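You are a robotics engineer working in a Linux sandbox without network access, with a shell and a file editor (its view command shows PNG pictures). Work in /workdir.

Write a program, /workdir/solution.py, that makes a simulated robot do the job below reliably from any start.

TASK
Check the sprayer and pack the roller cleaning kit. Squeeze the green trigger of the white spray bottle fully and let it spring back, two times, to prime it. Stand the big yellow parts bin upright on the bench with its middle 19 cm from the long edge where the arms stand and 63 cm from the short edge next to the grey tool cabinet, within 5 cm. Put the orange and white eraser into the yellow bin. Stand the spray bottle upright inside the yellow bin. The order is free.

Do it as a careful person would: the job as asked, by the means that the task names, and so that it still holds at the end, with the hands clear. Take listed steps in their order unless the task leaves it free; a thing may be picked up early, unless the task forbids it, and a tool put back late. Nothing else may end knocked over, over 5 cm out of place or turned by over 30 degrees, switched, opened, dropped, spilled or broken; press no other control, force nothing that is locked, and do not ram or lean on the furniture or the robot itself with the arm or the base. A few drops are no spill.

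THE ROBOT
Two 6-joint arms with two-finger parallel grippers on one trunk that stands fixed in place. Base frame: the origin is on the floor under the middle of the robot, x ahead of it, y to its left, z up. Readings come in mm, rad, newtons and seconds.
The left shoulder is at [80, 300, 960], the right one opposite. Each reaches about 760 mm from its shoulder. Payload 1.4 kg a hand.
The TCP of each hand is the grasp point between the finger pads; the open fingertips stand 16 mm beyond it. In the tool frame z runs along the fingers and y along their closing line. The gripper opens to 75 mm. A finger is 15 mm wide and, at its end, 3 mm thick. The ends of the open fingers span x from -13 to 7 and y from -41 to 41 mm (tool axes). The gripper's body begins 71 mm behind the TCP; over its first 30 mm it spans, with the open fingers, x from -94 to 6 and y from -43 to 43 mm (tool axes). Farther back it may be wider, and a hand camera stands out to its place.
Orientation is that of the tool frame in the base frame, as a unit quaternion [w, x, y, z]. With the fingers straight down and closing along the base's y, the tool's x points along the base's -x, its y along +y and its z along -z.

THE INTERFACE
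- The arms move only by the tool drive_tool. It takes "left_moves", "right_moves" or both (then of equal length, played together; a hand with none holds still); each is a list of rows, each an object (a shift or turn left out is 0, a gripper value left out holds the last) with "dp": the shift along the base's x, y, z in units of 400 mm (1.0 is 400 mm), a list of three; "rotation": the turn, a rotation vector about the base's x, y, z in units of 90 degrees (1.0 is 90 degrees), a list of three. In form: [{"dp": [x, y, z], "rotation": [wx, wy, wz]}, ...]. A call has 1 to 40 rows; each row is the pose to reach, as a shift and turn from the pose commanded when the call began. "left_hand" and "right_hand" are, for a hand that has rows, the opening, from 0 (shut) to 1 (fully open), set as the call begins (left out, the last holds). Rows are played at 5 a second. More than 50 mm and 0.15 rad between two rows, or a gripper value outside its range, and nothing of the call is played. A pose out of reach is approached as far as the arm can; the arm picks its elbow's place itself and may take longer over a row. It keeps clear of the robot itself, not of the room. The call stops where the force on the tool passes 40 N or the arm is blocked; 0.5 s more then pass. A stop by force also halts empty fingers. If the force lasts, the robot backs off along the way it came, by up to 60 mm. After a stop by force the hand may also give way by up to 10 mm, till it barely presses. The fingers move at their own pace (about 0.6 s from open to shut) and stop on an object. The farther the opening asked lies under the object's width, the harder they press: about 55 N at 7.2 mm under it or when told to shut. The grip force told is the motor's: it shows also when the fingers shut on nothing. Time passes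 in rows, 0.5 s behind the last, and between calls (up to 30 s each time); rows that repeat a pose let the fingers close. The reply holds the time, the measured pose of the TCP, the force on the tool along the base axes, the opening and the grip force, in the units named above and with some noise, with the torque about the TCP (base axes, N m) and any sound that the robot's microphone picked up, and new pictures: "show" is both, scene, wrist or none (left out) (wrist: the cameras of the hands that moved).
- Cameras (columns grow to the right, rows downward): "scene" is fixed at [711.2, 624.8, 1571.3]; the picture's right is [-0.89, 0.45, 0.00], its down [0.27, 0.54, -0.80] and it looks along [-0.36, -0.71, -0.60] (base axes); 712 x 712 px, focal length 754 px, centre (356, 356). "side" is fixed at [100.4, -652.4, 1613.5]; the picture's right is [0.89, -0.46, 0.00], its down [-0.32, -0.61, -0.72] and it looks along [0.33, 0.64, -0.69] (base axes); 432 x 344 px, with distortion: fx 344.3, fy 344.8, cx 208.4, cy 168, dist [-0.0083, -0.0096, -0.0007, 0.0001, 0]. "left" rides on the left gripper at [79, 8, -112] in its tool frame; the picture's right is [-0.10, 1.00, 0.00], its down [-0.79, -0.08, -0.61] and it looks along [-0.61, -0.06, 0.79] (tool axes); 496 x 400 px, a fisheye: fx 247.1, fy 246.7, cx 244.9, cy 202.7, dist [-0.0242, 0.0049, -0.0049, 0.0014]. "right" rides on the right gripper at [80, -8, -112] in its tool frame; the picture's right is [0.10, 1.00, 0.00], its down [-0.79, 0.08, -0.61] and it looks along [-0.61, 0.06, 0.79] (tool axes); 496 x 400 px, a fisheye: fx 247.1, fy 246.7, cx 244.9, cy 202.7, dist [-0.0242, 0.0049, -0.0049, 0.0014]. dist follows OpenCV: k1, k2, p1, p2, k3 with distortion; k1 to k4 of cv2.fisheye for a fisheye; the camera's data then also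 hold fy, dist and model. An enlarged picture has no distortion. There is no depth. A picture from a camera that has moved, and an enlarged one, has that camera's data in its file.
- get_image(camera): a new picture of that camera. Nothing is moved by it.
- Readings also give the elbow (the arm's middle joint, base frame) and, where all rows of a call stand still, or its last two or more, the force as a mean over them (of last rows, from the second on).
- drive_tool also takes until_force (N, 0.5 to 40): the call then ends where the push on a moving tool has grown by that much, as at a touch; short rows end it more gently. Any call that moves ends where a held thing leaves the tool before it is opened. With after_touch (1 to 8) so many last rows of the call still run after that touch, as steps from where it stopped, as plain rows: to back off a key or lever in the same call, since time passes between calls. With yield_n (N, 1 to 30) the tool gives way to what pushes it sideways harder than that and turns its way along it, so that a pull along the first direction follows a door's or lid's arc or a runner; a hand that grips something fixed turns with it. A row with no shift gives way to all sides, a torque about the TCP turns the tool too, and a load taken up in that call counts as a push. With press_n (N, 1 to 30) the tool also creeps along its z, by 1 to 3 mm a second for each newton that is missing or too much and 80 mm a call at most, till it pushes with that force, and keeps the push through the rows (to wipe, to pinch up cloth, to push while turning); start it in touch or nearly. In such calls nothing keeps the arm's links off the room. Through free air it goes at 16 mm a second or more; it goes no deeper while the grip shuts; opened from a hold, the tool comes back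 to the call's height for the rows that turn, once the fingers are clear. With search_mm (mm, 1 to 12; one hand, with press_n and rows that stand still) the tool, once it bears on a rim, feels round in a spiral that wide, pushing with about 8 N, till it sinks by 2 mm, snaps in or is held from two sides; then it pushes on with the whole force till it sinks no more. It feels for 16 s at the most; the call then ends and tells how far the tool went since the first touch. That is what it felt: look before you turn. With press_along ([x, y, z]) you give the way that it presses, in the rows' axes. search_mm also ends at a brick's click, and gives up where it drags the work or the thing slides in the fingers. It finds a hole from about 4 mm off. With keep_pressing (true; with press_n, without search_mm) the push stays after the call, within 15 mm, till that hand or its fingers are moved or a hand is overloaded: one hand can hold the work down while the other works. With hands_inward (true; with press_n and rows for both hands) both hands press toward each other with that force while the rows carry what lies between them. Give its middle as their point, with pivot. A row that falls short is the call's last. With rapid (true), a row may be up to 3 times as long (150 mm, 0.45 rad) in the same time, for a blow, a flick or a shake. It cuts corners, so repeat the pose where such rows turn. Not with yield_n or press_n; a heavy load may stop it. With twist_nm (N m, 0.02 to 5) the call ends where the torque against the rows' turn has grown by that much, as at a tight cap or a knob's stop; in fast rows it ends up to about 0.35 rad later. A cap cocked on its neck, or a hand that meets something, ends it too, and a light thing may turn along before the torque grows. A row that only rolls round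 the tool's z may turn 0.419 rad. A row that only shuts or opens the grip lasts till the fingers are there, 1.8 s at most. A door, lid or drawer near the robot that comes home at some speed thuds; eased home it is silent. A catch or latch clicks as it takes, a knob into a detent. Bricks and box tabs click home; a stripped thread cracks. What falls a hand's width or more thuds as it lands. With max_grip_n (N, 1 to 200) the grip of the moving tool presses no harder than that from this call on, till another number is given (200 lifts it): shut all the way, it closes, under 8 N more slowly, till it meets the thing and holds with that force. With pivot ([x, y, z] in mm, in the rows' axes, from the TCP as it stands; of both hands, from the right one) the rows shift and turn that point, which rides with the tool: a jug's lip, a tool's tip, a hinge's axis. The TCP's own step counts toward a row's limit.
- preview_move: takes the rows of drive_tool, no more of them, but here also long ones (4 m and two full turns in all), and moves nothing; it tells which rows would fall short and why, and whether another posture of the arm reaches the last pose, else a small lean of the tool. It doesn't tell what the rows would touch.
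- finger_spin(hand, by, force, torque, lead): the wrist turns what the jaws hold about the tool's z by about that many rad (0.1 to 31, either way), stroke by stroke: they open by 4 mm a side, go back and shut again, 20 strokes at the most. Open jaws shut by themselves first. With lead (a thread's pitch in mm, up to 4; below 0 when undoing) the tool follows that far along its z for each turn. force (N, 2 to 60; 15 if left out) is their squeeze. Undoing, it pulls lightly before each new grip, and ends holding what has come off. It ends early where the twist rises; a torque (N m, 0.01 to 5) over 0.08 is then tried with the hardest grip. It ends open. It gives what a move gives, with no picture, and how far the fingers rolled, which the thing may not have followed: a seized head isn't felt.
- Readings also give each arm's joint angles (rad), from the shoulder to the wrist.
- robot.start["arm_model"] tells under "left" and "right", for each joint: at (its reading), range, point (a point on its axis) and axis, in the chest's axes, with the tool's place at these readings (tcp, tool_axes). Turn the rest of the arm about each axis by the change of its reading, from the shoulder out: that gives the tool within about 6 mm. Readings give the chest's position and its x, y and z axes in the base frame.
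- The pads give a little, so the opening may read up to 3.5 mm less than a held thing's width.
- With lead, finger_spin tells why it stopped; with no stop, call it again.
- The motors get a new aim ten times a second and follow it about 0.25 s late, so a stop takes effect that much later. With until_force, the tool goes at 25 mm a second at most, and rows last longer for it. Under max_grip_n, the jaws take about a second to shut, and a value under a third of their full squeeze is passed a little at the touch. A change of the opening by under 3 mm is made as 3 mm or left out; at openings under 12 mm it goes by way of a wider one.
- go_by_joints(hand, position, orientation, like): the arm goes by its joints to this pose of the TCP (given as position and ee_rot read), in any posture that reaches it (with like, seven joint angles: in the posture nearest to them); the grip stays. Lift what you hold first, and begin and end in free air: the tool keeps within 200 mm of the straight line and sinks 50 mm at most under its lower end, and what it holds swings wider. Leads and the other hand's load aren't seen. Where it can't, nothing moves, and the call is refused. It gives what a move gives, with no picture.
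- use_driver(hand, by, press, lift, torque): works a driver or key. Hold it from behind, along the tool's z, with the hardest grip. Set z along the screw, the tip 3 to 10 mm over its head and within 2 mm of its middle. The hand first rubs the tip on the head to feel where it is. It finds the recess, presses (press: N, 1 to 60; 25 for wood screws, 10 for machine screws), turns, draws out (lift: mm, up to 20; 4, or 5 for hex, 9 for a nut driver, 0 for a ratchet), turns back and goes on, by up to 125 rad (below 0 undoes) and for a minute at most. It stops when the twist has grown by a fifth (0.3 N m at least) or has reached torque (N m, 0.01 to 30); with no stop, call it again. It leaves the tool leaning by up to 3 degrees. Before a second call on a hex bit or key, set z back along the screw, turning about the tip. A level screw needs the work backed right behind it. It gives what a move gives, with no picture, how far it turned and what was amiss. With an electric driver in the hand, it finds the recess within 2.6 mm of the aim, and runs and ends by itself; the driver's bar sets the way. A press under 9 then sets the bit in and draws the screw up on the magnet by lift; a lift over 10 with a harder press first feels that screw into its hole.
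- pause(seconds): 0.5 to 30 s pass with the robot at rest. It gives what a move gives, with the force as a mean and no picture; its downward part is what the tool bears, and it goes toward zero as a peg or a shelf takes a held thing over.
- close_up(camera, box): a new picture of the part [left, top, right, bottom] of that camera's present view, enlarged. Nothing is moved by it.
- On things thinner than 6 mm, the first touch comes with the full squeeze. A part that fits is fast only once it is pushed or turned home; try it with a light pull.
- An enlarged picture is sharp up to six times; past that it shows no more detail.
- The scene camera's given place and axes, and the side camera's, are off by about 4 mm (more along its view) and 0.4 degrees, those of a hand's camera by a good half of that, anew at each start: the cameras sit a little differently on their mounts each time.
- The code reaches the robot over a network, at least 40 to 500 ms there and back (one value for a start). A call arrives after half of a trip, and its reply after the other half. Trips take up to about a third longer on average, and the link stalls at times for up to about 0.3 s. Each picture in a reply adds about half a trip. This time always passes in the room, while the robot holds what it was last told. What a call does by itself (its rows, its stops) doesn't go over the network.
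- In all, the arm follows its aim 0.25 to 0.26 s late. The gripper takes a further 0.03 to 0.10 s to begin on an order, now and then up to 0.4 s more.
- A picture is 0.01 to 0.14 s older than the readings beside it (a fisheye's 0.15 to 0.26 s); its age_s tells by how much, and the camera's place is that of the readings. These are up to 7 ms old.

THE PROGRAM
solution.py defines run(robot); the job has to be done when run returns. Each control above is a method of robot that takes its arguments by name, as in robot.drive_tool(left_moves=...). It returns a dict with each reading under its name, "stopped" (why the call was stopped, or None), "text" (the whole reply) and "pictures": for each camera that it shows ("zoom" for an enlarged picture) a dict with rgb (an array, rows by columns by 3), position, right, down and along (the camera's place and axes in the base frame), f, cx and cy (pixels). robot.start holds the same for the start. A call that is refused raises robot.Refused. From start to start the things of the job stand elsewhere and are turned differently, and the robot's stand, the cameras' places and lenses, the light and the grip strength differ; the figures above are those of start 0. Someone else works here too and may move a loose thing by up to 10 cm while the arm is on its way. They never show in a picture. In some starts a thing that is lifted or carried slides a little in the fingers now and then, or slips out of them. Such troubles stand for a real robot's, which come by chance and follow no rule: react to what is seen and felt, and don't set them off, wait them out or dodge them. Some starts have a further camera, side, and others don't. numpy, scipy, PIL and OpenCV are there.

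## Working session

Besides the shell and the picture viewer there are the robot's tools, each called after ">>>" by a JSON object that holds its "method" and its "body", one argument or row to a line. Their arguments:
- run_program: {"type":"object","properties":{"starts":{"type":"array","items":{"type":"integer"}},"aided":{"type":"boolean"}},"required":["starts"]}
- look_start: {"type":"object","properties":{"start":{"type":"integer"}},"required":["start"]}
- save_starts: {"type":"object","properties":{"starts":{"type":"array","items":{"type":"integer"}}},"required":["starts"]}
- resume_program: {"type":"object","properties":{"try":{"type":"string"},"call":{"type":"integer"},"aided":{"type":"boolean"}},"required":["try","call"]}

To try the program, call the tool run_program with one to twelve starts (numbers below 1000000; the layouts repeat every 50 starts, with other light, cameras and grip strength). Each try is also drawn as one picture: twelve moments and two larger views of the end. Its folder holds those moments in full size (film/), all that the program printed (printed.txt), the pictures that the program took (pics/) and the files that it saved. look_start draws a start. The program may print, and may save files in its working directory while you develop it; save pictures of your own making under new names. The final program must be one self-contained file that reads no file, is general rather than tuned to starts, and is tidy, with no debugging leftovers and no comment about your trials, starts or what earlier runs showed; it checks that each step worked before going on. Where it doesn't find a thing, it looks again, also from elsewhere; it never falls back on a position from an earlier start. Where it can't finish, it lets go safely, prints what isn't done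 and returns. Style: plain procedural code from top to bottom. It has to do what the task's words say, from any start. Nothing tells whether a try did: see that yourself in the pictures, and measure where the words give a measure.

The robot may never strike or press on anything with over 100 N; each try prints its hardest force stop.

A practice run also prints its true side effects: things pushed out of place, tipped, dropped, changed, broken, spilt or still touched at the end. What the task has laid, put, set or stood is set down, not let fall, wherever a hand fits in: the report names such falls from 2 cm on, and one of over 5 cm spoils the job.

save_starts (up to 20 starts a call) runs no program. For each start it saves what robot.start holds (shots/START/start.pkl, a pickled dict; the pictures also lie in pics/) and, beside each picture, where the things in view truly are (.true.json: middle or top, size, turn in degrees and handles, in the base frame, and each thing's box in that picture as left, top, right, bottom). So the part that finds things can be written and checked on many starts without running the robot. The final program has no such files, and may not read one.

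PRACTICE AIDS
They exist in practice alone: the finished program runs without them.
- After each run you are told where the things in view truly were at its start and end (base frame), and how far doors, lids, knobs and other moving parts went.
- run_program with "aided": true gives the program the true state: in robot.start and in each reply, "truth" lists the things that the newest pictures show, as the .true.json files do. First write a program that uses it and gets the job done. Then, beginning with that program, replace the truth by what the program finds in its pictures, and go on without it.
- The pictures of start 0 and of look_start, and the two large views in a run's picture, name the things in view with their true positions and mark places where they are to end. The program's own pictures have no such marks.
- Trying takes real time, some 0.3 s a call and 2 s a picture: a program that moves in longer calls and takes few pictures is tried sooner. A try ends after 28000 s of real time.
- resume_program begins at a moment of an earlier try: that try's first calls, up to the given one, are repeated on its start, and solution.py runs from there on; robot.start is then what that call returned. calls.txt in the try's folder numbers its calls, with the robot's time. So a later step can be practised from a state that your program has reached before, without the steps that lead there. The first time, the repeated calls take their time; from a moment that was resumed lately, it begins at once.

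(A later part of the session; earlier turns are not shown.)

>>> {"method": "run_program", "body": {
  "starts": [7,0,2],
  "aided": true
}}

```text
start 7: the program ran to its end; ended at 228 s after 145 calls; force stops 0; side effects: none; picture: runs/008_start7/film.png
truly, at the start (base frame, mm): cleaner spray trigger middle [491.0, 239.0, 1085.0], turned to -0.0 degrees (shut 0.0, open 20.0); parts bin middle [530.0, -270.0, 922.0], turned -90.0 degrees; workbench front strip top [510.0, 150.0, 860.0], turned -90.0 degrees; eraser middle [481.0, 117.0, 866.0], turned -13.0 degrees; cleaner spray middle [525.0, 254.0, 995.0], turned 24.0 degrees; small hex key middle [691.0, -231.0, 861.0], turned -75.0 degrees; yellow disc left tip middle [680.0, -434.0, 861.0], turned to -0.0 degrees (shut 0.0, open 50.0); blue disc right wing middle [695.0, -201.0, 861.0], turned to -0.0 degrees (shut 0.0, open 50.0); yellow disc left wing middle [676.0, -459.0, 861.0], turned to -0.0 degrees (shut 0.0, open 50.0); blue scoring disc middle [701.0, -168.0, 861.0], turned -50.0 degrees; yellow disc right tip middle [705.0, -425.0, 861.0], turned to -0.0 degrees (shut 0.0, open 50.0); light test card middle [685.0, 480.0, 860.0], its own corners [[658.0, 523.0, 860.0], [664.0, 433.0, 860.0], [712.0, 437.0, 860.0], [706.0, 527.0, 860.0]], 100% lying open; blue disc right tip middle [719.0, -210.0, 861.0], turned to -0.0 degrees (shut 0.0, open 50.0); yellow scoring disc middle [707.0, -470.0, 861.0], turned 110.0 degrees; tommy bar middle [745.0, -320.0, 863.0], turned 8.0 degrees; yellow disc right wing middle [724.0, -441.0, 861.0], turned to -0.0 degrees (shut 0.0, open 50.0)
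truly, at the end (base frame, mm): cleaner spray trigger middle [563.0, -69.0, 1089.0], turned to -0.0 degrees (shut 0.0, open 20.0); parts bin middle [569.0, -50.0, 922.0], turned -124.0 degrees; workbench front strip top [510.0, 150.0, 860.0], turned -90.0 degrees; eraser middle [518.0, -13.0, 870.0], turned -34.0 degrees; cleaner spray middle [594.0, -89.0, 999.0], turned -32.0 degrees
truly, parts that move: cleaner spray trigger turns from 0 (shut) to 20 (open) degrees: -0 at the start, -0 to 20 on the way, -0 at the end; yellow disc left tip turns from 0 (shut) to 50 (open) degrees: -0 at the start, -0 to -0 on the way, -0 at the end; blue disc right wing turns from 0 (shut) to 50 (open) degrees: -0 at the start, -0 to -0 on the way, -0 at the end; yellow disc left wing turns from 0 (shut) to 50 (open) degrees: -0 at the start, -0 to -0 on the way, -0 at the end; yellow disc right tip turns from 0 (shut) to 50 (open) degrees: -0 at the start, -0 to -0 on the way, -0 at the end; blue disc right tip turns from 0 (shut) to 50 (open) degrees: -0 at the start, -0 to -0 on the way, -0 at the end; yellow disc right wing turns from 0 (shut) to 50 (open) degrees: -0 at the start, -0 to -0 on the way, -0 at the end; blue disc left tip turns from 0 (shut) to 50 (open) degrees: -0 at the start, -0 to -0 on the way, -0 at the end

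start 0: the program crashed; ended at 265 s after 162 calls; force stops 0; side effects: spray is still touched; picture: runs/008_start0/film.png
truly, at the start (base frame, mm): cleaner spray trigger middle [546.0, 296.0, 1085.0], turned to -0.0 degrees (shut 0.0, open 20.0); parts bin middle [471.0, -230.0, 922.0], turned 2.0 degrees; workbench front strip top [460.0, 150.0, 860.0], turned -90.0 degrees; eraser middle [449.0, 255.0, 866.0], turned -153.0 degrees; cleaner spray middle [555.0, 260.0, 995.0], turned -75.0 degrees; yellow disc left tip middle [630.0, -434.0, 861.0], turned to -0.0 degrees (shut 0.0, open 50.0); yellow disc left wing middle [626.0, -459.0, 861.0], turned to -0.0 degrees (shut 0.0, open 50.0); yellow disc right tip middle [655.0, -425.0, 861.0], turned to -0.0 degrees (shut 0.0, open 50.0); small hex key middle [641.0, -231.0, 861.0], turned -75.0 degrees; light test card middle [635.0, 480.0, 860.0], its own corners [[608.0, 523.0, 860.0], [614.0, 433.0, 860.0], [662.0, 437.0, 860.0], [656.0, 527.0, 860.0]], 100% lying open; yellow scoring disc middle [657.0, -470.0, 861.0], turned 110.0 degrees; yellow disc right wing middle [674.0, -441.0, 861.0], turned to -0.0 degrees (shut 0.0, open 50.0); blue disc right wing middle [645.0, -201.0, 861.0], turned to -0.0 degrees (shut 0.0, open 50.0); tommy bar middle [695.0, -320.0, 863.0], turned 8.0 degrees; blue disc right tip middle [669.0, -210.0, 861.0], turned to -0.0 degrees (shut 0.0, open 50.0); blue scoring disc middle [651.0, -168.0, 861.0], turned -50.0 degrees
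truly, at the end (base frame, mm): cleaner spray trigger middle [533.0, -78.0, 1093.0], turned to -0.0 degrees (shut 0.0, open 20.0); parts bin middle [505.0, -64.0, 923.0], turned -123.0 degrees; workbench front strip top [460.0, 150.0, 860.0], turned -90.0 degrees; eraser middle [453.0, -32.0, 871.0], turned 147.0 degrees; cleaner spray middle [562.0, -92.0, 1001.0], turned -29.0 degrees; blue scoring disc middle [651.0, -168.0, 861.0], turned -50.0 degrees; blue disc right wing middle [645.0, -201.0, 861.0], turned to -0.0 degrees (shut 0.0, open 50.0); blue disc left wing middle [685.0, -169.0, 861.0], turned to -0.0 degrees (shut 0.0, open 50.0); blue disc right tip middle [669.0, -210.0, 861.0], turned to -0.0 degrees (shut 0.0, open 50.0); blue disc left tip middle [689.0, -194.0, 861.0], turned to -0.0 degrees (shut 0.0, open 50.0); small hex key middle [641.0, -231.0, 861.0], turned -75.0 degrees; right anvil wheel middle [800.0, 10.0, 912.0], turned to -0.0 degrees (shut 0.0, open 360.0); hand wheel middle [868.0, -125.0, 982.0], turned to -0.0 degrees (shut 0.0, open 360.0); tommy bar middle [695.0, -320.0, 863.0], turned 8.0 degrees; right feed wheel middle [868.0, 16.0, 912.0], turned to -0.0 degrees (shut 0.0, open 360.0); right wheel carriage middle [875.0, 11.0, 915.0], slid to 0.0 (shut -30.0, open 22.0)
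truly, parts that move: cleaner spray trigger turns from 0 (shut) to 20 (open) degrees: -0 at the start, -0 to 20 on the way, -0 at the end; yellow disc left tip turns from 0 (shut) to 50 (open) degrees: -0 at the start, -0 to -0 on the way, -0 at the end; yellow disc left wing turns from 0 (shut) to 50 (open) degrees: -0 at the start, -0 to -0 on the way, -0 at the end; yellow disc right tip turns from 0 (shut) to 50 (open) degrees: -0 at the start, -0 to -0 on the way, -0 at the end; yellow disc right wing turns from 0 (shut) to 50 (open) degrees: -0 at the start, -0 to -0 on the way, -0 at the end; blue disc right wing turns from 0 (shut) to 50 (open) degrees: -0 at the start, -0 to -0 on the way, -0 at the end; blue disc right tip turns from 0 (shut) to 50 (open) degrees: -0 at the start, -0 to -0 on the way, -0 at the end; blue disc left tip turns from 0 (shut) to 50 (open) degrees: -0 at the start, -0 to -0 on the way, -0 at the end
Traceback (most recent call last):
  File "solution.py", line 1267, in run
    run2(robot)
    ~~~~^^^^^^^
  File "solution.py", line 1294, in run2
    pack_sprayer(cell)
    ~~~~~~~~~~~~^^^^^^
  File "solution.py", line 1259, in pack_sprayer
    leave_sprayer(cell, grip)
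    ~~~~~~~~~~~~~^^^^^^^^^^^^
  File "solution.py", line 1013, in leave_sprayer
    seen = see_from_hand(cell, "left", "sprayer", tool @ np.linalg.inv(grip), 3.0, 40)
  File "solution.py", line 823, in see_from_hand
    raise Failed(f"the {name} is not where it was seen")
<run_path>.Failed: the sprayer is not where it was seen

start 2: the program crashed; ended at 17 s after 12 calls; force stops 0; side effects: none; picture: runs/008_start2/film.png
truly, at the start (base frame, mm): cleaner spray trigger middle [573.0, 231.0, 1085.0], turned to -0.0 degrees (shut 0.0, open 20.0); parts bin middle [475.0, -340.0, 922.0], turned -178.0 degrees; workbench front strip top [510.0, 100.0, 860.0], turned -90.0 degrees; eraser middle [460.0, 48.0, 866.0], turned -55.0 degrees; cleaner spray middle [610.0, 236.0, 995.0], turned 8.0 degrees; light test card middle [685.0, 430.0, 860.0], its own corners [[658.0, 473.0, 860.0], [664.0, 383.0, 860.0], [712.0, 387.0, 860.0], [706.0, 477.0, 860.0]], 100% lying open; medium test card middle [685.0, 540.0, 860.0], its own corners [[666.0, 587.0, 860.0], [656.0, 498.0, 860.0], [704.0, 493.0, 860.0], [714.0, 582.0, 860.0]], 100% lying open; small hex key middle [691.0, -281.0, 861.0], turned -75.0 degrees; blue disc right wing middle [695.0, -251.0, 861.0], turned to -0.0 degrees (shut 0.0, open 50.0); blue scoring disc middle [701.0, -218.0, 861.0], turned -50.0 degrees; blue disc right tip middle [719.0, -260.0, 861.0], turned to -0.0 degrees (shut 0.0, open 50.0); blue disc left wing middle [735.0, -219.0, 861.0], turned to -0.0 degrees (shut 0.0, open 50.0); blue disc left tip middle [739.0, -244.0, 861.0], turned to -0.0 degrees (shut 0.0, open 50.0); bone folder middle [774.0, 525.0, 863.0], turned -78.0 degrees; yellow disc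 left tip middle [680.0, -484.0, 861.0], turned to -0.0 degrees (shut 0.0, open 50.0)
truly, at the end (base frame, mm): cleaner spray trigger middle [573.0, 231.0, 1085.0], turned to -0.0 degrees (shut 0.0, open 20.0); parts bin middle [475.0, -340.0, 922.0], turned -178.0 degrees; workbench front strip top [510.0, 100.0, 860.0], turned -90.0 degrees; eraser middle [460.0, 48.0, 866.0], turned -55.0 degrees; cleaner spray middle [610.0, 236.0, 995.0], turned 8.0 degrees; yellow disc left wing middle [676.0, -509.0, 861.0], turned to -0.0 degrees (shut 0.0, open 50.0); yellow disc left tip middle [680.0, -484.0, 861.0], turned to -0.0 degrees (shut 0.0, open 50.0); yellow disc right tip middle [705.0, -475.0, 861.0], turned to -0.0 degrees (shut 0.0, open 50.0); yellow scoring disc middle [707.0, -520.0, 861.0], turned 110.0 degrees; yellow disc right wing middle [724.0, -491.0, 861.0], turned to -0.0 degrees (shut 0.0, open 50.0); small hex key middle [691.0, -281.0, 861.0], turned -75.0 degrees; tommy bar middle [745.0, -370.0, 863.0], turned 8.0 degrees; blue disc right wing middle [695.0, -251.0, 861.0], turned to -0.0 degrees (shut 0.0, open 50.0); blue disc right tip middle [719.0, -260.0, 861.0], turned to -0.0 degrees (shut 0.0, open 50.0); blue scoring disc middle [701.0, -218.0, 861.0], turned -50.0 degrees; paint brush middle [785.0, -600.0, 868.0], turned 82.0 degrees
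truly, parts that move: cleaner spray trigger turns from 0 (shut) to 20 (open) degrees: -0 at the start, -0 to -0 on the way, -0 at the end; blue disc right wing turns from 0 (shut) to 50 (open) degrees: -0 at the start, -0 to -0 on the way, -0 at the end; blue disc right tip turns from 0 (shut) to 50 (open) degrees: -0 at the start, -0 to -0 on the way, -0 at the end; blue disc left wing turns from 0 (shut) to 50 (open) degrees: -0 at the start, -0 to -0 on the way, -0 at the end; blue disc left tip turns from 0 (shut) to 50 (open) degrees: -0 at the start, -0 to -0 on the way, -0 at the end; yellow disc left tip turns from 0 (shut) to 50 (open) degrees: -0 at the start, -0 to -0 on the way, -0 at the end; yellow disc left wing turns from 0 (shut) to 50 (open) degrees: -0 at the start, -0 to -0 on the way, -0 at the end; yellow disc right tip turns from 0 (shut) to 50 (open) degrees: -0 at the start, -0 to -0 on the way, -0 at the end
Traceback (most recent call last):
  File "solution.py", line 1267, in run
    run2(robot)
    ~~~~^^^^^^^
  File "solution.py", line 1291, in run2
    find_goal(cell)
    ~~~~~~~~~^^^^^^
  File "solution.py", line 970, in find_goal
    travel(cell, "right", bench @ make_pose([40, along + 60, 90], hand_axes(-30, 75)))
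    ~~~~~~^^^^^^^^^^^^^^^^^^^^^^^^^^^^^^^^^^^^^^^^^^^^^^^^^^^^^^^^^^^^^^^^^^^^^^^^^^^^
  File "solution.py", line 656, in travel
    raise Failed(f"a pose is out of the {hand} arm's reach")
<run_path>.Failed: a pose is out of the right arm's reach
```

```bash
cd /workdir && tail -45 runs/008_start7/dbg.txt | cut -c1-250; echo; sed -n '/bin plan/,$p' runs/008_start0/dbg.txt | cut -c1-220; cat runs/008_start2/dbg.txt
```

```text
  #33 left bin [566.  -58.2 868.4] y148 lean [-2.4  1.8] s 0.88 T [569, -50] y-124.0 t0 z860.0
  #34 left eraser [515.2 -25.3 862.5] y-32 lean [-0.7  2.8] s 0.83 T [518, -13] y-34.0 t0 z864.0
eraser in bin frame [63.8  5.  -6. ] 179.93756962636203
easiest sprayer 19.31309943864501 (array([  6.,  -0., 206.]), array([-1.,  0.,  0.]))
    t174 l [ 520.  327. 1069.] err [ 0.7 -4.6  3.3] [0.4 0.5 0.4] F [3.5, -2.0, -0.5] op 31.9  
    t176 l [ 520.  327. 1069.]  F [2.5, -2.3, -0.5] op 68.0  
  #35 left sprayer [576.6 416.2 872. ] y-127 lean [-3.  3.] s 0.91 T [579, 409] y53.0 t0 z860.0
  home_in 90 off [-8.7  8.5  9.2] [ 0.3  0.5 -4.9]
    t177 l [ 518.  342. 1080.] err [-1.   2.3  1.8] [ 0.  -0.4  1.2] F [3.6, -2.4, -0.7] op 68.0  
  #36 left sprayer [577.9 416.6 872.8] y-126 lean [-3.7  3.4] s 0.91 T [579, 409] y53.0 t0 z860.0
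  home_in 90 off [ 1.3 -4.4 -0.2] [ 0.2  0.3 -0.5]
  home_in 35 off [ 1.1 -4.7 54.8] [ 0.2  0.3 -0.5]
    t180 l [ 549.  384. 1082.] err [-4.8  0.6  3.3] [-0.3 -0.4 -0.2] F [-3.6, -0.5, -0.9] op 68.0  
    t180 l [ 554.  383. 1078.] err [ 0.1 -0.2 -1.1] [-0.1  0.3 -0.2] F [-4.4, 0.9, 0.0] op 68.0  
  #37 left sprayer [577.2 414.9 872.1] y-126 lean [-3.6  3.3] s 0.90 T [579, 409] y53.0 t0 z860.0
  home_in 35 off [-0.3 -0.7 -1.7] [-0.7 -0.3 -0. ]
    t182 l [ 574.  410. 1081.] err [-0.2  0.   3. ] [-0.2 -0.4 -0.2] F [-4.2, -0.3, -0.5] op 68.0  
    t183 l [ 575.  410. 1076.] err [ 1.1  0.5 -2.5] [-0.   0.2  0.2] F [-3.9, 0.2, 0.0] op 68.0  
    t184 l [ 575.  411. 1076.] err [ 1.   0.6 -1.9] [ 0.2  0.5 -0. ] F [-0.9, 0.5, 0.2] op 68.0  
    t186 l [ 575.  410. 1078.]  F [-0.5, -0.8, 0.3] op 32.7  
    t189 l [ 575.  411. 1080.] err [0.  0.2 2.4] [ 0.  -0.4  0. ] F [0.1, -0.7, -4.5] op 32.7  
    t190 l [ 577.  410. 1085.] err [  1.9  -0.7 -25.5] [-0.   3.3 -0.3] F [-0.3, -0.8, -10.8] op 32.7  
    t192 l [ 578.  410. 1108.] err [ 2.5 -0.9 -2.1] [-0.1  0.7 -0.5] F [-0.1, -0.5, -9.8] op 32.7  
free spot (-38, 16) 14.563104457980572
    t198 l [ 386.   54. 1124.] err [-1.3  2.  11.2] [-1.8  1.3  0.4] F [-0.5, 2.6, -8.6] op 32.7  
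  #38 right bin [568.3 -60.5 852.7] y145 lean [1.4 1.4] s 0.95 T [569, -50] y-124.0 t0 z860.0
    t200 l [ 387.   50. 1175.] err [-0.6 -3.  -6.5] [ 0.   0.8 -0.2] F [0.8, 1.5, -11.7] op 32.7  
    t202 l [ 388.   51. 1178.] err [ 0.4 -1.1 -3.4] [ 0.2  0.6 -0.1] F [-0.5, -0.2, -9.4] op 32.7  
  #39 look bin T [569, -50] y-124.0 t0 z860.0 sprayer T [391, 52] y-33.0 t2 z949.0 eraser T [518, -13] y-34.0 t0 z864.0
    t206 l [ 581.  -90. 1192.] err [-4.   0.4 10.4] [-0.6 -1.2 -0.2] F [-9.4, 6.3, -12.5] op 32.7  
    t208 l [ 584.  -90. 1184.] err [-0.7  0.2  2.4] [-0.1 -0.4 -0.1] F [-6.5, 3.9, -10.7] op 32.7  
  #40 look bin T [569, -50] y-124.0 t0 z860.0 sprayer T [590, -91] y-34.0 t1 z953.0 eraser T [518, -13] y-34.0 t0 z864.0
    t211 l [ 585.  -90. 1094.] err [-0.5 -0.1  9.4] [-0.1 -0.6 -0. ] F [-0.1, -1.5, -4.4] op 32.7  
    t212 l [ 587.  -89. 1094.] err [1.5 1.2 8.7] [-0.9 -0.8  0.1] F [-1.4, 0.0, -4.1] op 32.7  
    t214 l [ 586.  -91. 1094.] err [ 0.3 -0.6  8.6] [-1.2 -1.1  0.1] F [-2.7, 2.3, -5.6] op 32.7  
    t215 l [ 586.  -90. 1093.] err [ 0.6 -0.   8.1] [-1.2 -1.   0.1] F [-0.8, 1.8, -3.6] op 32.7  
    t216 l [ 586.  -91. 1093.] err [ 0.4 -0.5  7.6] [-1.1 -1.1 -0.2] F [-2.5, 1.4, -3.7] op 32.7  
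    t218 l [ 585.  -91. 1092.] err [ 0.1 -1.2  7.3] [-0.9 -1.1 -0.2] F [-2.0, 2.3, -3.5] op 32.7  
    t220 l [ 590.  -95. 1088.] err [ 4.4 -4.1 -4.3] [1.  1.3 0.1] F [-5.8, 4.9, 1.9] op 32.7  
  #41 REST [ 4.5 -5.3  7. ] T [595, -92] y-33.0 t1 z863.0
    t222 l [ 591.  -95. 1078.]  F [-4.2, 2.7, 1.6] op 67.6  
  #42 left sprayer [592.5 -92.9 882.2] y148 lean [0.8 1.6] s 0.79 T [595, -89] y-32.0 t0 z864.0
    t225 l [ 515.  -41. 1054.] err [  4.7   1.6 -33.7] [2.7 3.6 0.3] F [2.4, -0.3, -0.2] op 67.6  
    t228 l [ 249.  163. 1076.] err [-2.3 -0.7  6.1] [-0.4 -1.2  0.1] F [1.3, -2.9, 3.6] op 67.6  
  #43 look bin T [569, -50] y-124.0 t0 z860.0 sprayer T [594, -89] y-32.0 t0 z864.0 eraser T [518, -13] y-34.0 t0 z864.0

bin plan [18] [ 466.6 -177.7  860. ] -88.39585410919639 -158.50801036222603 12.23700441715271
    t112 r [ 432. -331.  992.] err [-4.3  0.5  0.2] [-0.3  0.1 -0.4] F [-3.2, -0.3, -0.8] op 75.0  
    t114 r [ 433. -332.  992.]  F [-1.8, 0.2, -0.6] op 50.0  
  #24 right bin [ 473.3 -232.5  857.4] y-90 lean [1.1 1.3] s 0.99 T [471, -230] y2.0 t0 z860.0
  home_in 80 off [ -0.8 -14.    4. ] [1.3 1.3 0.6]
    t116 r [ 438. -345.  989.] err [ 1.8  0.4 -0. ] [ 0.3 -0.3  0.2] F [-2.6, -0.1, -2.0] op 50.0  
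  #25 right bin [ 473.5 -233.   856. ] y-90 lean [1.1 1.1] s 0.98 T [471, -230] y2.0 t0 z860.0
  home_in 80 off [ 1.6 -1.1  0.7] [ 0.   0.4 -0.1]
    t119 r [ 474. -348.  920.] err [-0.5 -1.8  2.8] [0.1 0.3 0.1] F [-1.1, 0.7, 0.6] op 50.0  
    t121 r [ 475. -347.  920.]  F [0.1, -0.4, 2.2] op 2.7  
    t123 r [ 475. -346.  920.] err [0.1 0.7 0.6] [-0.1 -0.1  0.1] F [-0.9, -1.4, -0.5] op 2.7  
    t125 r [ 473. -353.  940.] err [ -1.4  -6.  -11.6] [-2.   1.3 -0.1] F [-0.4, -0.1, -4.8] op 2.7  
    t127 r [ 475. -350.  950.] err [ 0.  -3.6 -1.5] [-1.3  0.4 -0.2] F [-0.7, 0.0, -5.4] op 2.7  
    t131 r [ 350. -217.  957.] err [-11.2   2.8   5. ] [-1.6  0.3  1. ] F [-2.7, -1.8, -4.6] op 2.7  
    t133 r [ 363. -217.  929.] err [1.9 2.6 5.3] [-0.5 -0.9 -0.1] F [-2.0, 1.1, -1.4] op 2.7  
    t134 r [ 365. -220.  929.] err [4.1 0.2 4.7] [-0.3 -1.2  0. ] F [1.0, 2.7, 4.0] op 2.7  
    t136 r [ 365. -220.  928.] err [ 4.  -0.1  4.6] [-0.  -1.1 -0.1] F [1.1, 2.9, 4.6] op 2.7  
    t137 r [ 365. -220.  928.] err [3.7 0.2 4.4] [ 0.  -1.1  0.1] F [2.2, 3.6, 7.7] op 2.7  
    t138 r [ 364. -219.  928.] err [3.2 0.5 3.9] [ 0.2 -1.4  0.1] F [-2.1, 1.8, 6.2] op 2.7  
    t140 r [ 364. -219.  926.] err [2.7 1.1 2.2] [ 0.3 -1.   0.2] F [-0.9, 2.8, 7.7] op 2.7  
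    t142 r [ 364. -219.  922.] err [ 0.2  0.  -3.8] [-0.   0.6 -0.1] F [-1.9, 2.2, 8.9] op 2.7  
  #26 REST [2.9 1.1 2.4] T [467, -174] y-68.0 t2 z860.0
    t144 r [ 357. -217.  909.]  F [0.0, 0.1, 2.0] op 29.7  
    t146 r [ 346. -196.  966.] err [-0.  -2.3 -8. ] [-0.   0.7 -0.4] F [-0.6, -1.4, -2.5] op 29.7  
  #27 right bin [ 467.5 -175.8  862.2] y-158 lean [0.5 1.8] s 0.97 T [466, -175] y-68.0 t0 z860.0
    t151 r [ 270. -192. 1074.] err [-0.1  2.2  4.3] [ 0.1  0.9 -0.4] F [2.0, -0.1, 2.3] op 29.7  
  #28 right bin [ 470.1 -185.4  856.9] y-160 lean [0.8 0.4] s 0.97 T [466, -175] y-68.0 t0 z860.0
bin plan [7] [516.1 -63.1 860. ] -158.3742735966712 141.49198963777405 6.065747671281504
    t153 r [ 382. -289. 1034.] err [-1.7 -1.3  3. ] [-0.1 -0.2  0.3] F [-0.5, 1.3, 0.7] op 29.7  
    t155 r [ 382. -288. 1034.]  F [0.0, -0.8, 2.4] op 49.7  
  #29 right bin [ 468.8 -176.6  854.8] y-159 lean [1.1 1. ] s 0.95 T [466, -175] y-68.0 t0 z860.0
  home_in 80 off [4.8 1.3 6.3] [1.  1.7 0.9]
    t156 r [ 382. -287. 1027.] err [-0.3 -0.4  1. ] [ 0.3 -0.3  0.3] F [-0.1, -0.7, 2.4] op 49.7  
  #30 right bin [ 468.8 -175.1  854.3] y-160 lean [1.1 0.9] s 0.94 T [466, -175] y-68.0 t0 z860.0
  home_in 80 off [0.4 1.9 1.6] [0.4 0.3 0.2]
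    t159 r [ 434. -266.  966.] err [ 1.3 -0.2 -0.3] [-0.2  0.1 -0.1] F [0.4, -1.0, 1.8] op 49.7  
    t161 r [ 434. -264.  965.]  F [0.8, -1.9, 2.8] op 2.8  
    t164 r [ 434. -264.  966.] err [0.2 0.8 0.7] [ 0.3  0.  -0. ] F [-1.1, -0.5, -1.9] op 2.8  
    t166 r [ 427. -269.  981.] err [ -7.   -4.9 -15.5] [-2.1  2.5 -0.1] F [0.1, -0.7, -5.8] op 2.8  
    t167 r [ 433. -267.  994.] err [-1.1 -2.5 -3.3] [-1.   0.9  0.2] F [-0.5, 0.0, -6.7] op 2.8  
    t171 r [ 420.  -76. 1006.] err [-2.1  3.2  9. ] [-2.6 -0.5  1. ] F [-5.6, -8.1, -7.6] op 2.8  
    t173 r [432. -78. 985.] err [10.3  1.6 16. ] [-1.3 -4.2 -0.7] F [1.0, 4.5, 2.7] op 2.8  
    t175 r [429. -79. 978.] err [7.5 0.5 8.8] [ 0.4 -3.  -0. ] F [-0.4, 0.8, 2.2] op 2.8  
    t176 r [427. -78. 974.] err [5.6 1.4 5.7] [ 0.9 -2.   0.1] F [-1.8, -1.6, 0.5] op 2.8  
    t178 r [426. -78. 971.] err [3.7 1.9 2.5] [ 0.9 -0.7 -0.1] F [0.1, -1.2, 3.5] op 2.8  
    t179 r [425. -78. 971.] err [3.  1.8 2.2] [ 0.6 -0.5 -0.1] F [-4.0, -4.4, 1.4] op 2.8  
    t180 r [425. -78. 971.] err [2.8 2.1 2.3] [ 0.7 -0.5 -0. ] F [1.0, -0.3, 6.4] op 2.8  
    t182 r [424. -78. 971.] err [-0.2 -0.2 -0.4] [-0.1  0.  -0.1] F [1.9, 1.3, 8.5] op 2.8  
  #31 REST [2.6 1.9 5.9] T [521, -57] y-128.0 t4 z860.0
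    t184 r [408. -78. 946.]  F [-0.6, 0.3, 1.8] op 29.8  
    t186 r [372. -62. 998.] err [-5.  -7.5 -5.3] [-1.2  2.1 -0.7] F [-2.8, -4.1, -2.5] op 29.8  
  #32 right bin [510.6 -62.  865.6] y145 lean [-0.5  0.6] s 0.96 T [510, -61] y-125.0 t0 z860.0
    t189 r [ 267. -192. 1069.] err [-2.9  2.6 -0.9] [-0.8  0.1 -0.1] F [0.0, 1.5, 1.9] op 29.8  
  #33 right bin [504.4 -75.  839.2] y142 lean [-3.3  0.9] s 0.96 T [505, -64] y-123.0 t0 z860.0
easiest bin 31.6495078320865 (array([62.9,  0. , 22. ]), array([-0.4,  0. , -0.9]))
    t193 l [ 373.   35. 1007.] err [-2.7  3.3 -0.5] [ 0.1  0.1 -0.2] F [-1.6, 1.9, -0.2] op 20.7  
  #34 left bin [503.3 -70.8 871.2] y148 lean [-1.2  3. ] s 0.81 T [505, -64] y-123.0 t0 z860.0
  home_in 80 off [-31.8 -17.2  76.2] [-0.1 11.2 -3.7]
    t196 l [424. -23. 971.] err [ 2.2 -2.2  4.8] [-0.3 -0.9 -0.1] F [-4.7, 4.8, -2.2] op 20.7  
    t197 l [424. -21. 968.] err [ 1.7 -0.8  2.2] [-0.1 -0.5  0.1] F [1.2, -2.1, 1.5] op 20.7  
  #35 left bin [502.1 -71.6 867.1] y148 lean [-1.5  2.9] s 0.89 T [505, -64] y-123.0 t0 z860.0
  home_in 80 off [ 5.1 -1.3  4.5] [0.  0.2 0.2]
    t198 l [421. -20. 959.] err [-0.2  1.  -3.3] [0.5 0.5 0.2] F [-0.6, 0.4, -0.7] op 20.7  
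  #36 left bin [501.8 -72.2 867.6] y148 lean [-1.5  2.8] s 0.89 T [505, -64] y-123.0 t0 z860.0
  home_in 80 off [-2.4 -1.5 -3. ] [ 0.2 -0.6  0.2]
    t201 l [445. -39. 895.] err [-3.7 -0.2  1.7] [-0.1  0.4 -0. ] F [-3.3, 2.7, -0.3] op 20.7  
    t202 l [448. -40. 895.] err [-0.  -1.4  1.4] [-0.5 -0.2  0. ] F [0.7, -1.5, 1.2] op 20.7  
    t204 l [451. -41. 894.] err [ 2.6 -1.9  7.6] [-0.6 -0.7 -0.3] F [-4.0, 4.1, 1.7] op 20.7  
  #37 REST [ 2.6 -1.9  4.6] T [452, -31] y147.0 t6 z864.0
    t206 l [451. -41. 893.]  F [-0.6, 1.6, 1.4] op 31.6  
    t208 l [410.  -9. 973.] err [  0.4   2.2 -17. ] [ 1.2  1.3 -0.2] F [2.6, -1.7, 0.4] op 31.6  
    t212 l [ 426.  -26. 1057.] err [ 0.3 -1.7  2.1] [-0.2  0.8  0.1] F [2.5, -3.1, 1.6] op 31.6  
  #38 left bin [506.  -75.6 872.1] y147 lean [-0.9  2.6] s 0.89 T [505, -64] y-123.0 t0 z860.0
  #39 left eraser [455.2 -52.5 865.1] y147 lean [0.4 1.8] s 0.88 T [453, -32] y147.0 t0 z864.0
eraser in bin frame [60.5  8.4 -8. ] 0.09025448945607757
easiest sprayer 20.813760544260262 (array([  6.,  -0., 206.]), array([-1.,  0.,  0.]))
    t220 l [ 435.  515. 1074.] err [-0.4  1.4  8.5] [ 0.7 -0.4  1.1] F [1.2, -0.5, 1.4] op 31.6  
    t222 l [ 435.  515. 1073.]  F [-0.3, -0.1, 1.7] op 67.8  
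  #40 left sprayer [528.9 485.4 874.9] y164 lean [-0.1 -2. ] s 0.90 T [532, 484] y-16.0 t0 z860.0
  home_in 90 off [-7.7 -2.4  2.7] [0.  0.7 1.2]
  home_in 35 off [-7.5 -2.4 57.7] [0.  0.7 1.2]
    t224 l [ 486.  496. 1080.] err [-3.4 -0.6 -1.4] [-0.9  0.1 -0.2] F [-3.6, -2.8, -0.4] op 67.8  
  #41 left sprayer [528.8 483.7 874.2] y164 lean [-0.2 -2. ] s 0.94 T [532, 484] y-16.0 t0 z860.0
  home_in 35 off [-0.7  0.1  3.5] [0.  0.  0.8]
    t226 l [ 524.  485. 1080.] err [ 0.4 -0.8 -0.4] [0.3 0.1 0.2] F [-2.7, -1.0, -0.4] op 67.8  
    t228 l [ 524.  485. 1079.]  F [-3.4, -2.5, -0.6] op 32.6  
    t231 l [ 524.  485. 1082.] err [0.  0.2 3.1] [ 0.3 -0.4 -0. ] F [-2.8, -1.7, -6.1] op 32.6  
    t233 l [ 526.  488. 1088.] err [  2.1   2.6 -23.4] [-1.6  2.7  0.2] F [0.1, -0.3, -10.9] op 32.6  
    t234 l [ 525.  487. 1106.] err [ 1.1  1.7 -5.5] [-0.6  0.8  0.4] F [-0.1, 0.2, -9.3] op 32.6  
free spot (-42, -16) 14
    t241 l [ 325.   33. 1122.] err [-4.2 -5.9  7.3] [ 3.6 -1.9 -0.8] F [-1.3, 4.5, -10.5] op 32.6  
  #42 right bin [505.  -74.4 839.2] y142 lean [-3.3  0.9] s 0.96 T [505, -64] y-123.0 t0 z860.0
    t244 l [ 331.   36. 1185.] err [ 1.8 -3.3  2.4] [ 0.1 -0.9  0.3] F [-1.7, 0.8, -11.1] op 32.6  
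  #43 look bin T [505, -64] y-123.0 t0 z860.0 sprayer T [339, 36] y-34.0 t2 z949.0 eraser T [453, -32] y147.0 t0 z864.0
    t249 l [ 544.  -79. 1186.] err [-1.   2.8  3.4] [-0.8  0.2  0.2] F [-6.7, 3.7, -11.7] op 32.5  
  #44 look bin T [505, -64] y-123.0 t0 z860.0 sprayer T [551, -81] y-34.0 t1 z945.0 eraser T [453, -32] y147.0 t0 z864.0
    t252 l [ 547.  -82. 1103.] err [ 1.3 -0.1 16.6] [-1.3 -0.9  0.2] F [-0.3, -1.5, -3.7] op 32.5  
    t254 l [ 546.  -83. 1103.] err [ 0.5 -0.9 16.2] [-1.9 -1.8  0.1] F [1.4, -0.4, -1.8] op 32.5  
    t255 l [ 546.  -83. 1102.] err [ 0.6 -0.8 15.7] [-1.9 -2.  -0.2] F [-0.5, -0.2, -4.1] op 32.5  
    t257 l [ 546.  -83. 1101.] err [ 0.5 -0.7 14.4] [-1.9 -2.  -0.2] F [-2.1, 1.4, -1.2] op 32.5  
    t259 l [ 546.  -84. 1100.] err [ 0.6 -1.7 13.5] [-1.8 -1.9 -0.2] F [-4.5, 4.4, -2.0] op 32.5  
    t260 l [ 547.  -85. 1100.] err [ 1.9 -2.6 13.1] [-1.5 -1.5 -0.2] F [-5.2, 3.4, -1.6] op 32.5  
    t263 l [ 556.  -93. 1097.] err [ 9.1 -8.4 -2.9] [ 0.8  0.7 -0.1] F [-7.2, 5.4, 4.6] op 32.5  
  #45 REST [ 11.  -11.   14.2] T [562, -90] y-35.0 t3 z863.0
    t265 l [ 558.  -93. 1054.]  F [-1.4, 0.2, 2.5] op 68.5  
  #46 left sprayer [559.8 -96.9 889.9] y146 lean [ 3.9 -2. ] s 0.71 T [562, -92] y-29.0 t3 z863.0
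    t3 l [ 295.  301. 1070.] err [-0.3  1.3  0.1] [-0.1  0.3 -0. ] F [1.9, -1.6, 2.3] op 75.0  
    t6 r [ 295. -299. 1071.] err [-0.3  0.8  0.7] [ 0.1  0.4 -0.2] F [1.8, 1.0, 2.4] op 75.0  
    t9 l [ 295.  299. 1071.] err [-0.2 -1.3  0.9] [0.1 0.  0.1] F [-0.6, 0.6, 2.5] op 75.0  
mount [-2.8 -2.1  0.9]
    t12 l [ 295.  300. 1066.] err [-0.1  0.  -3.6] [-0.1 -0.2  0.1] F [-1.6, 0.3, -4.2] op 75.0  
  #1 scene bin [ 482.8 -344.2  860. ] y91 lean [-0.  0.] s 0.94 T [475, -340] y-178.0 t0 z860.0
  #3 scene sprayer [621.7 232.  860. ] y-172 lean [-0.  0.] s 0.88 T [610, 236] y8.0 t0 z860.0
  #5 scene eraser [468.6  44.9 859.9] y-56 lean [ 0.1 -0.1] s 0.90 T [460, 48] y-55.0 t0 z860.0
    t17 r [ 401. -478. 1041.] err [-0.9  2.   0.7] [-0.3 -0.6  0.8] F [-3.8, 2.6, -1.5] op 75.0  
short edge, far look [ 394.9 -767.4  860. ]
```

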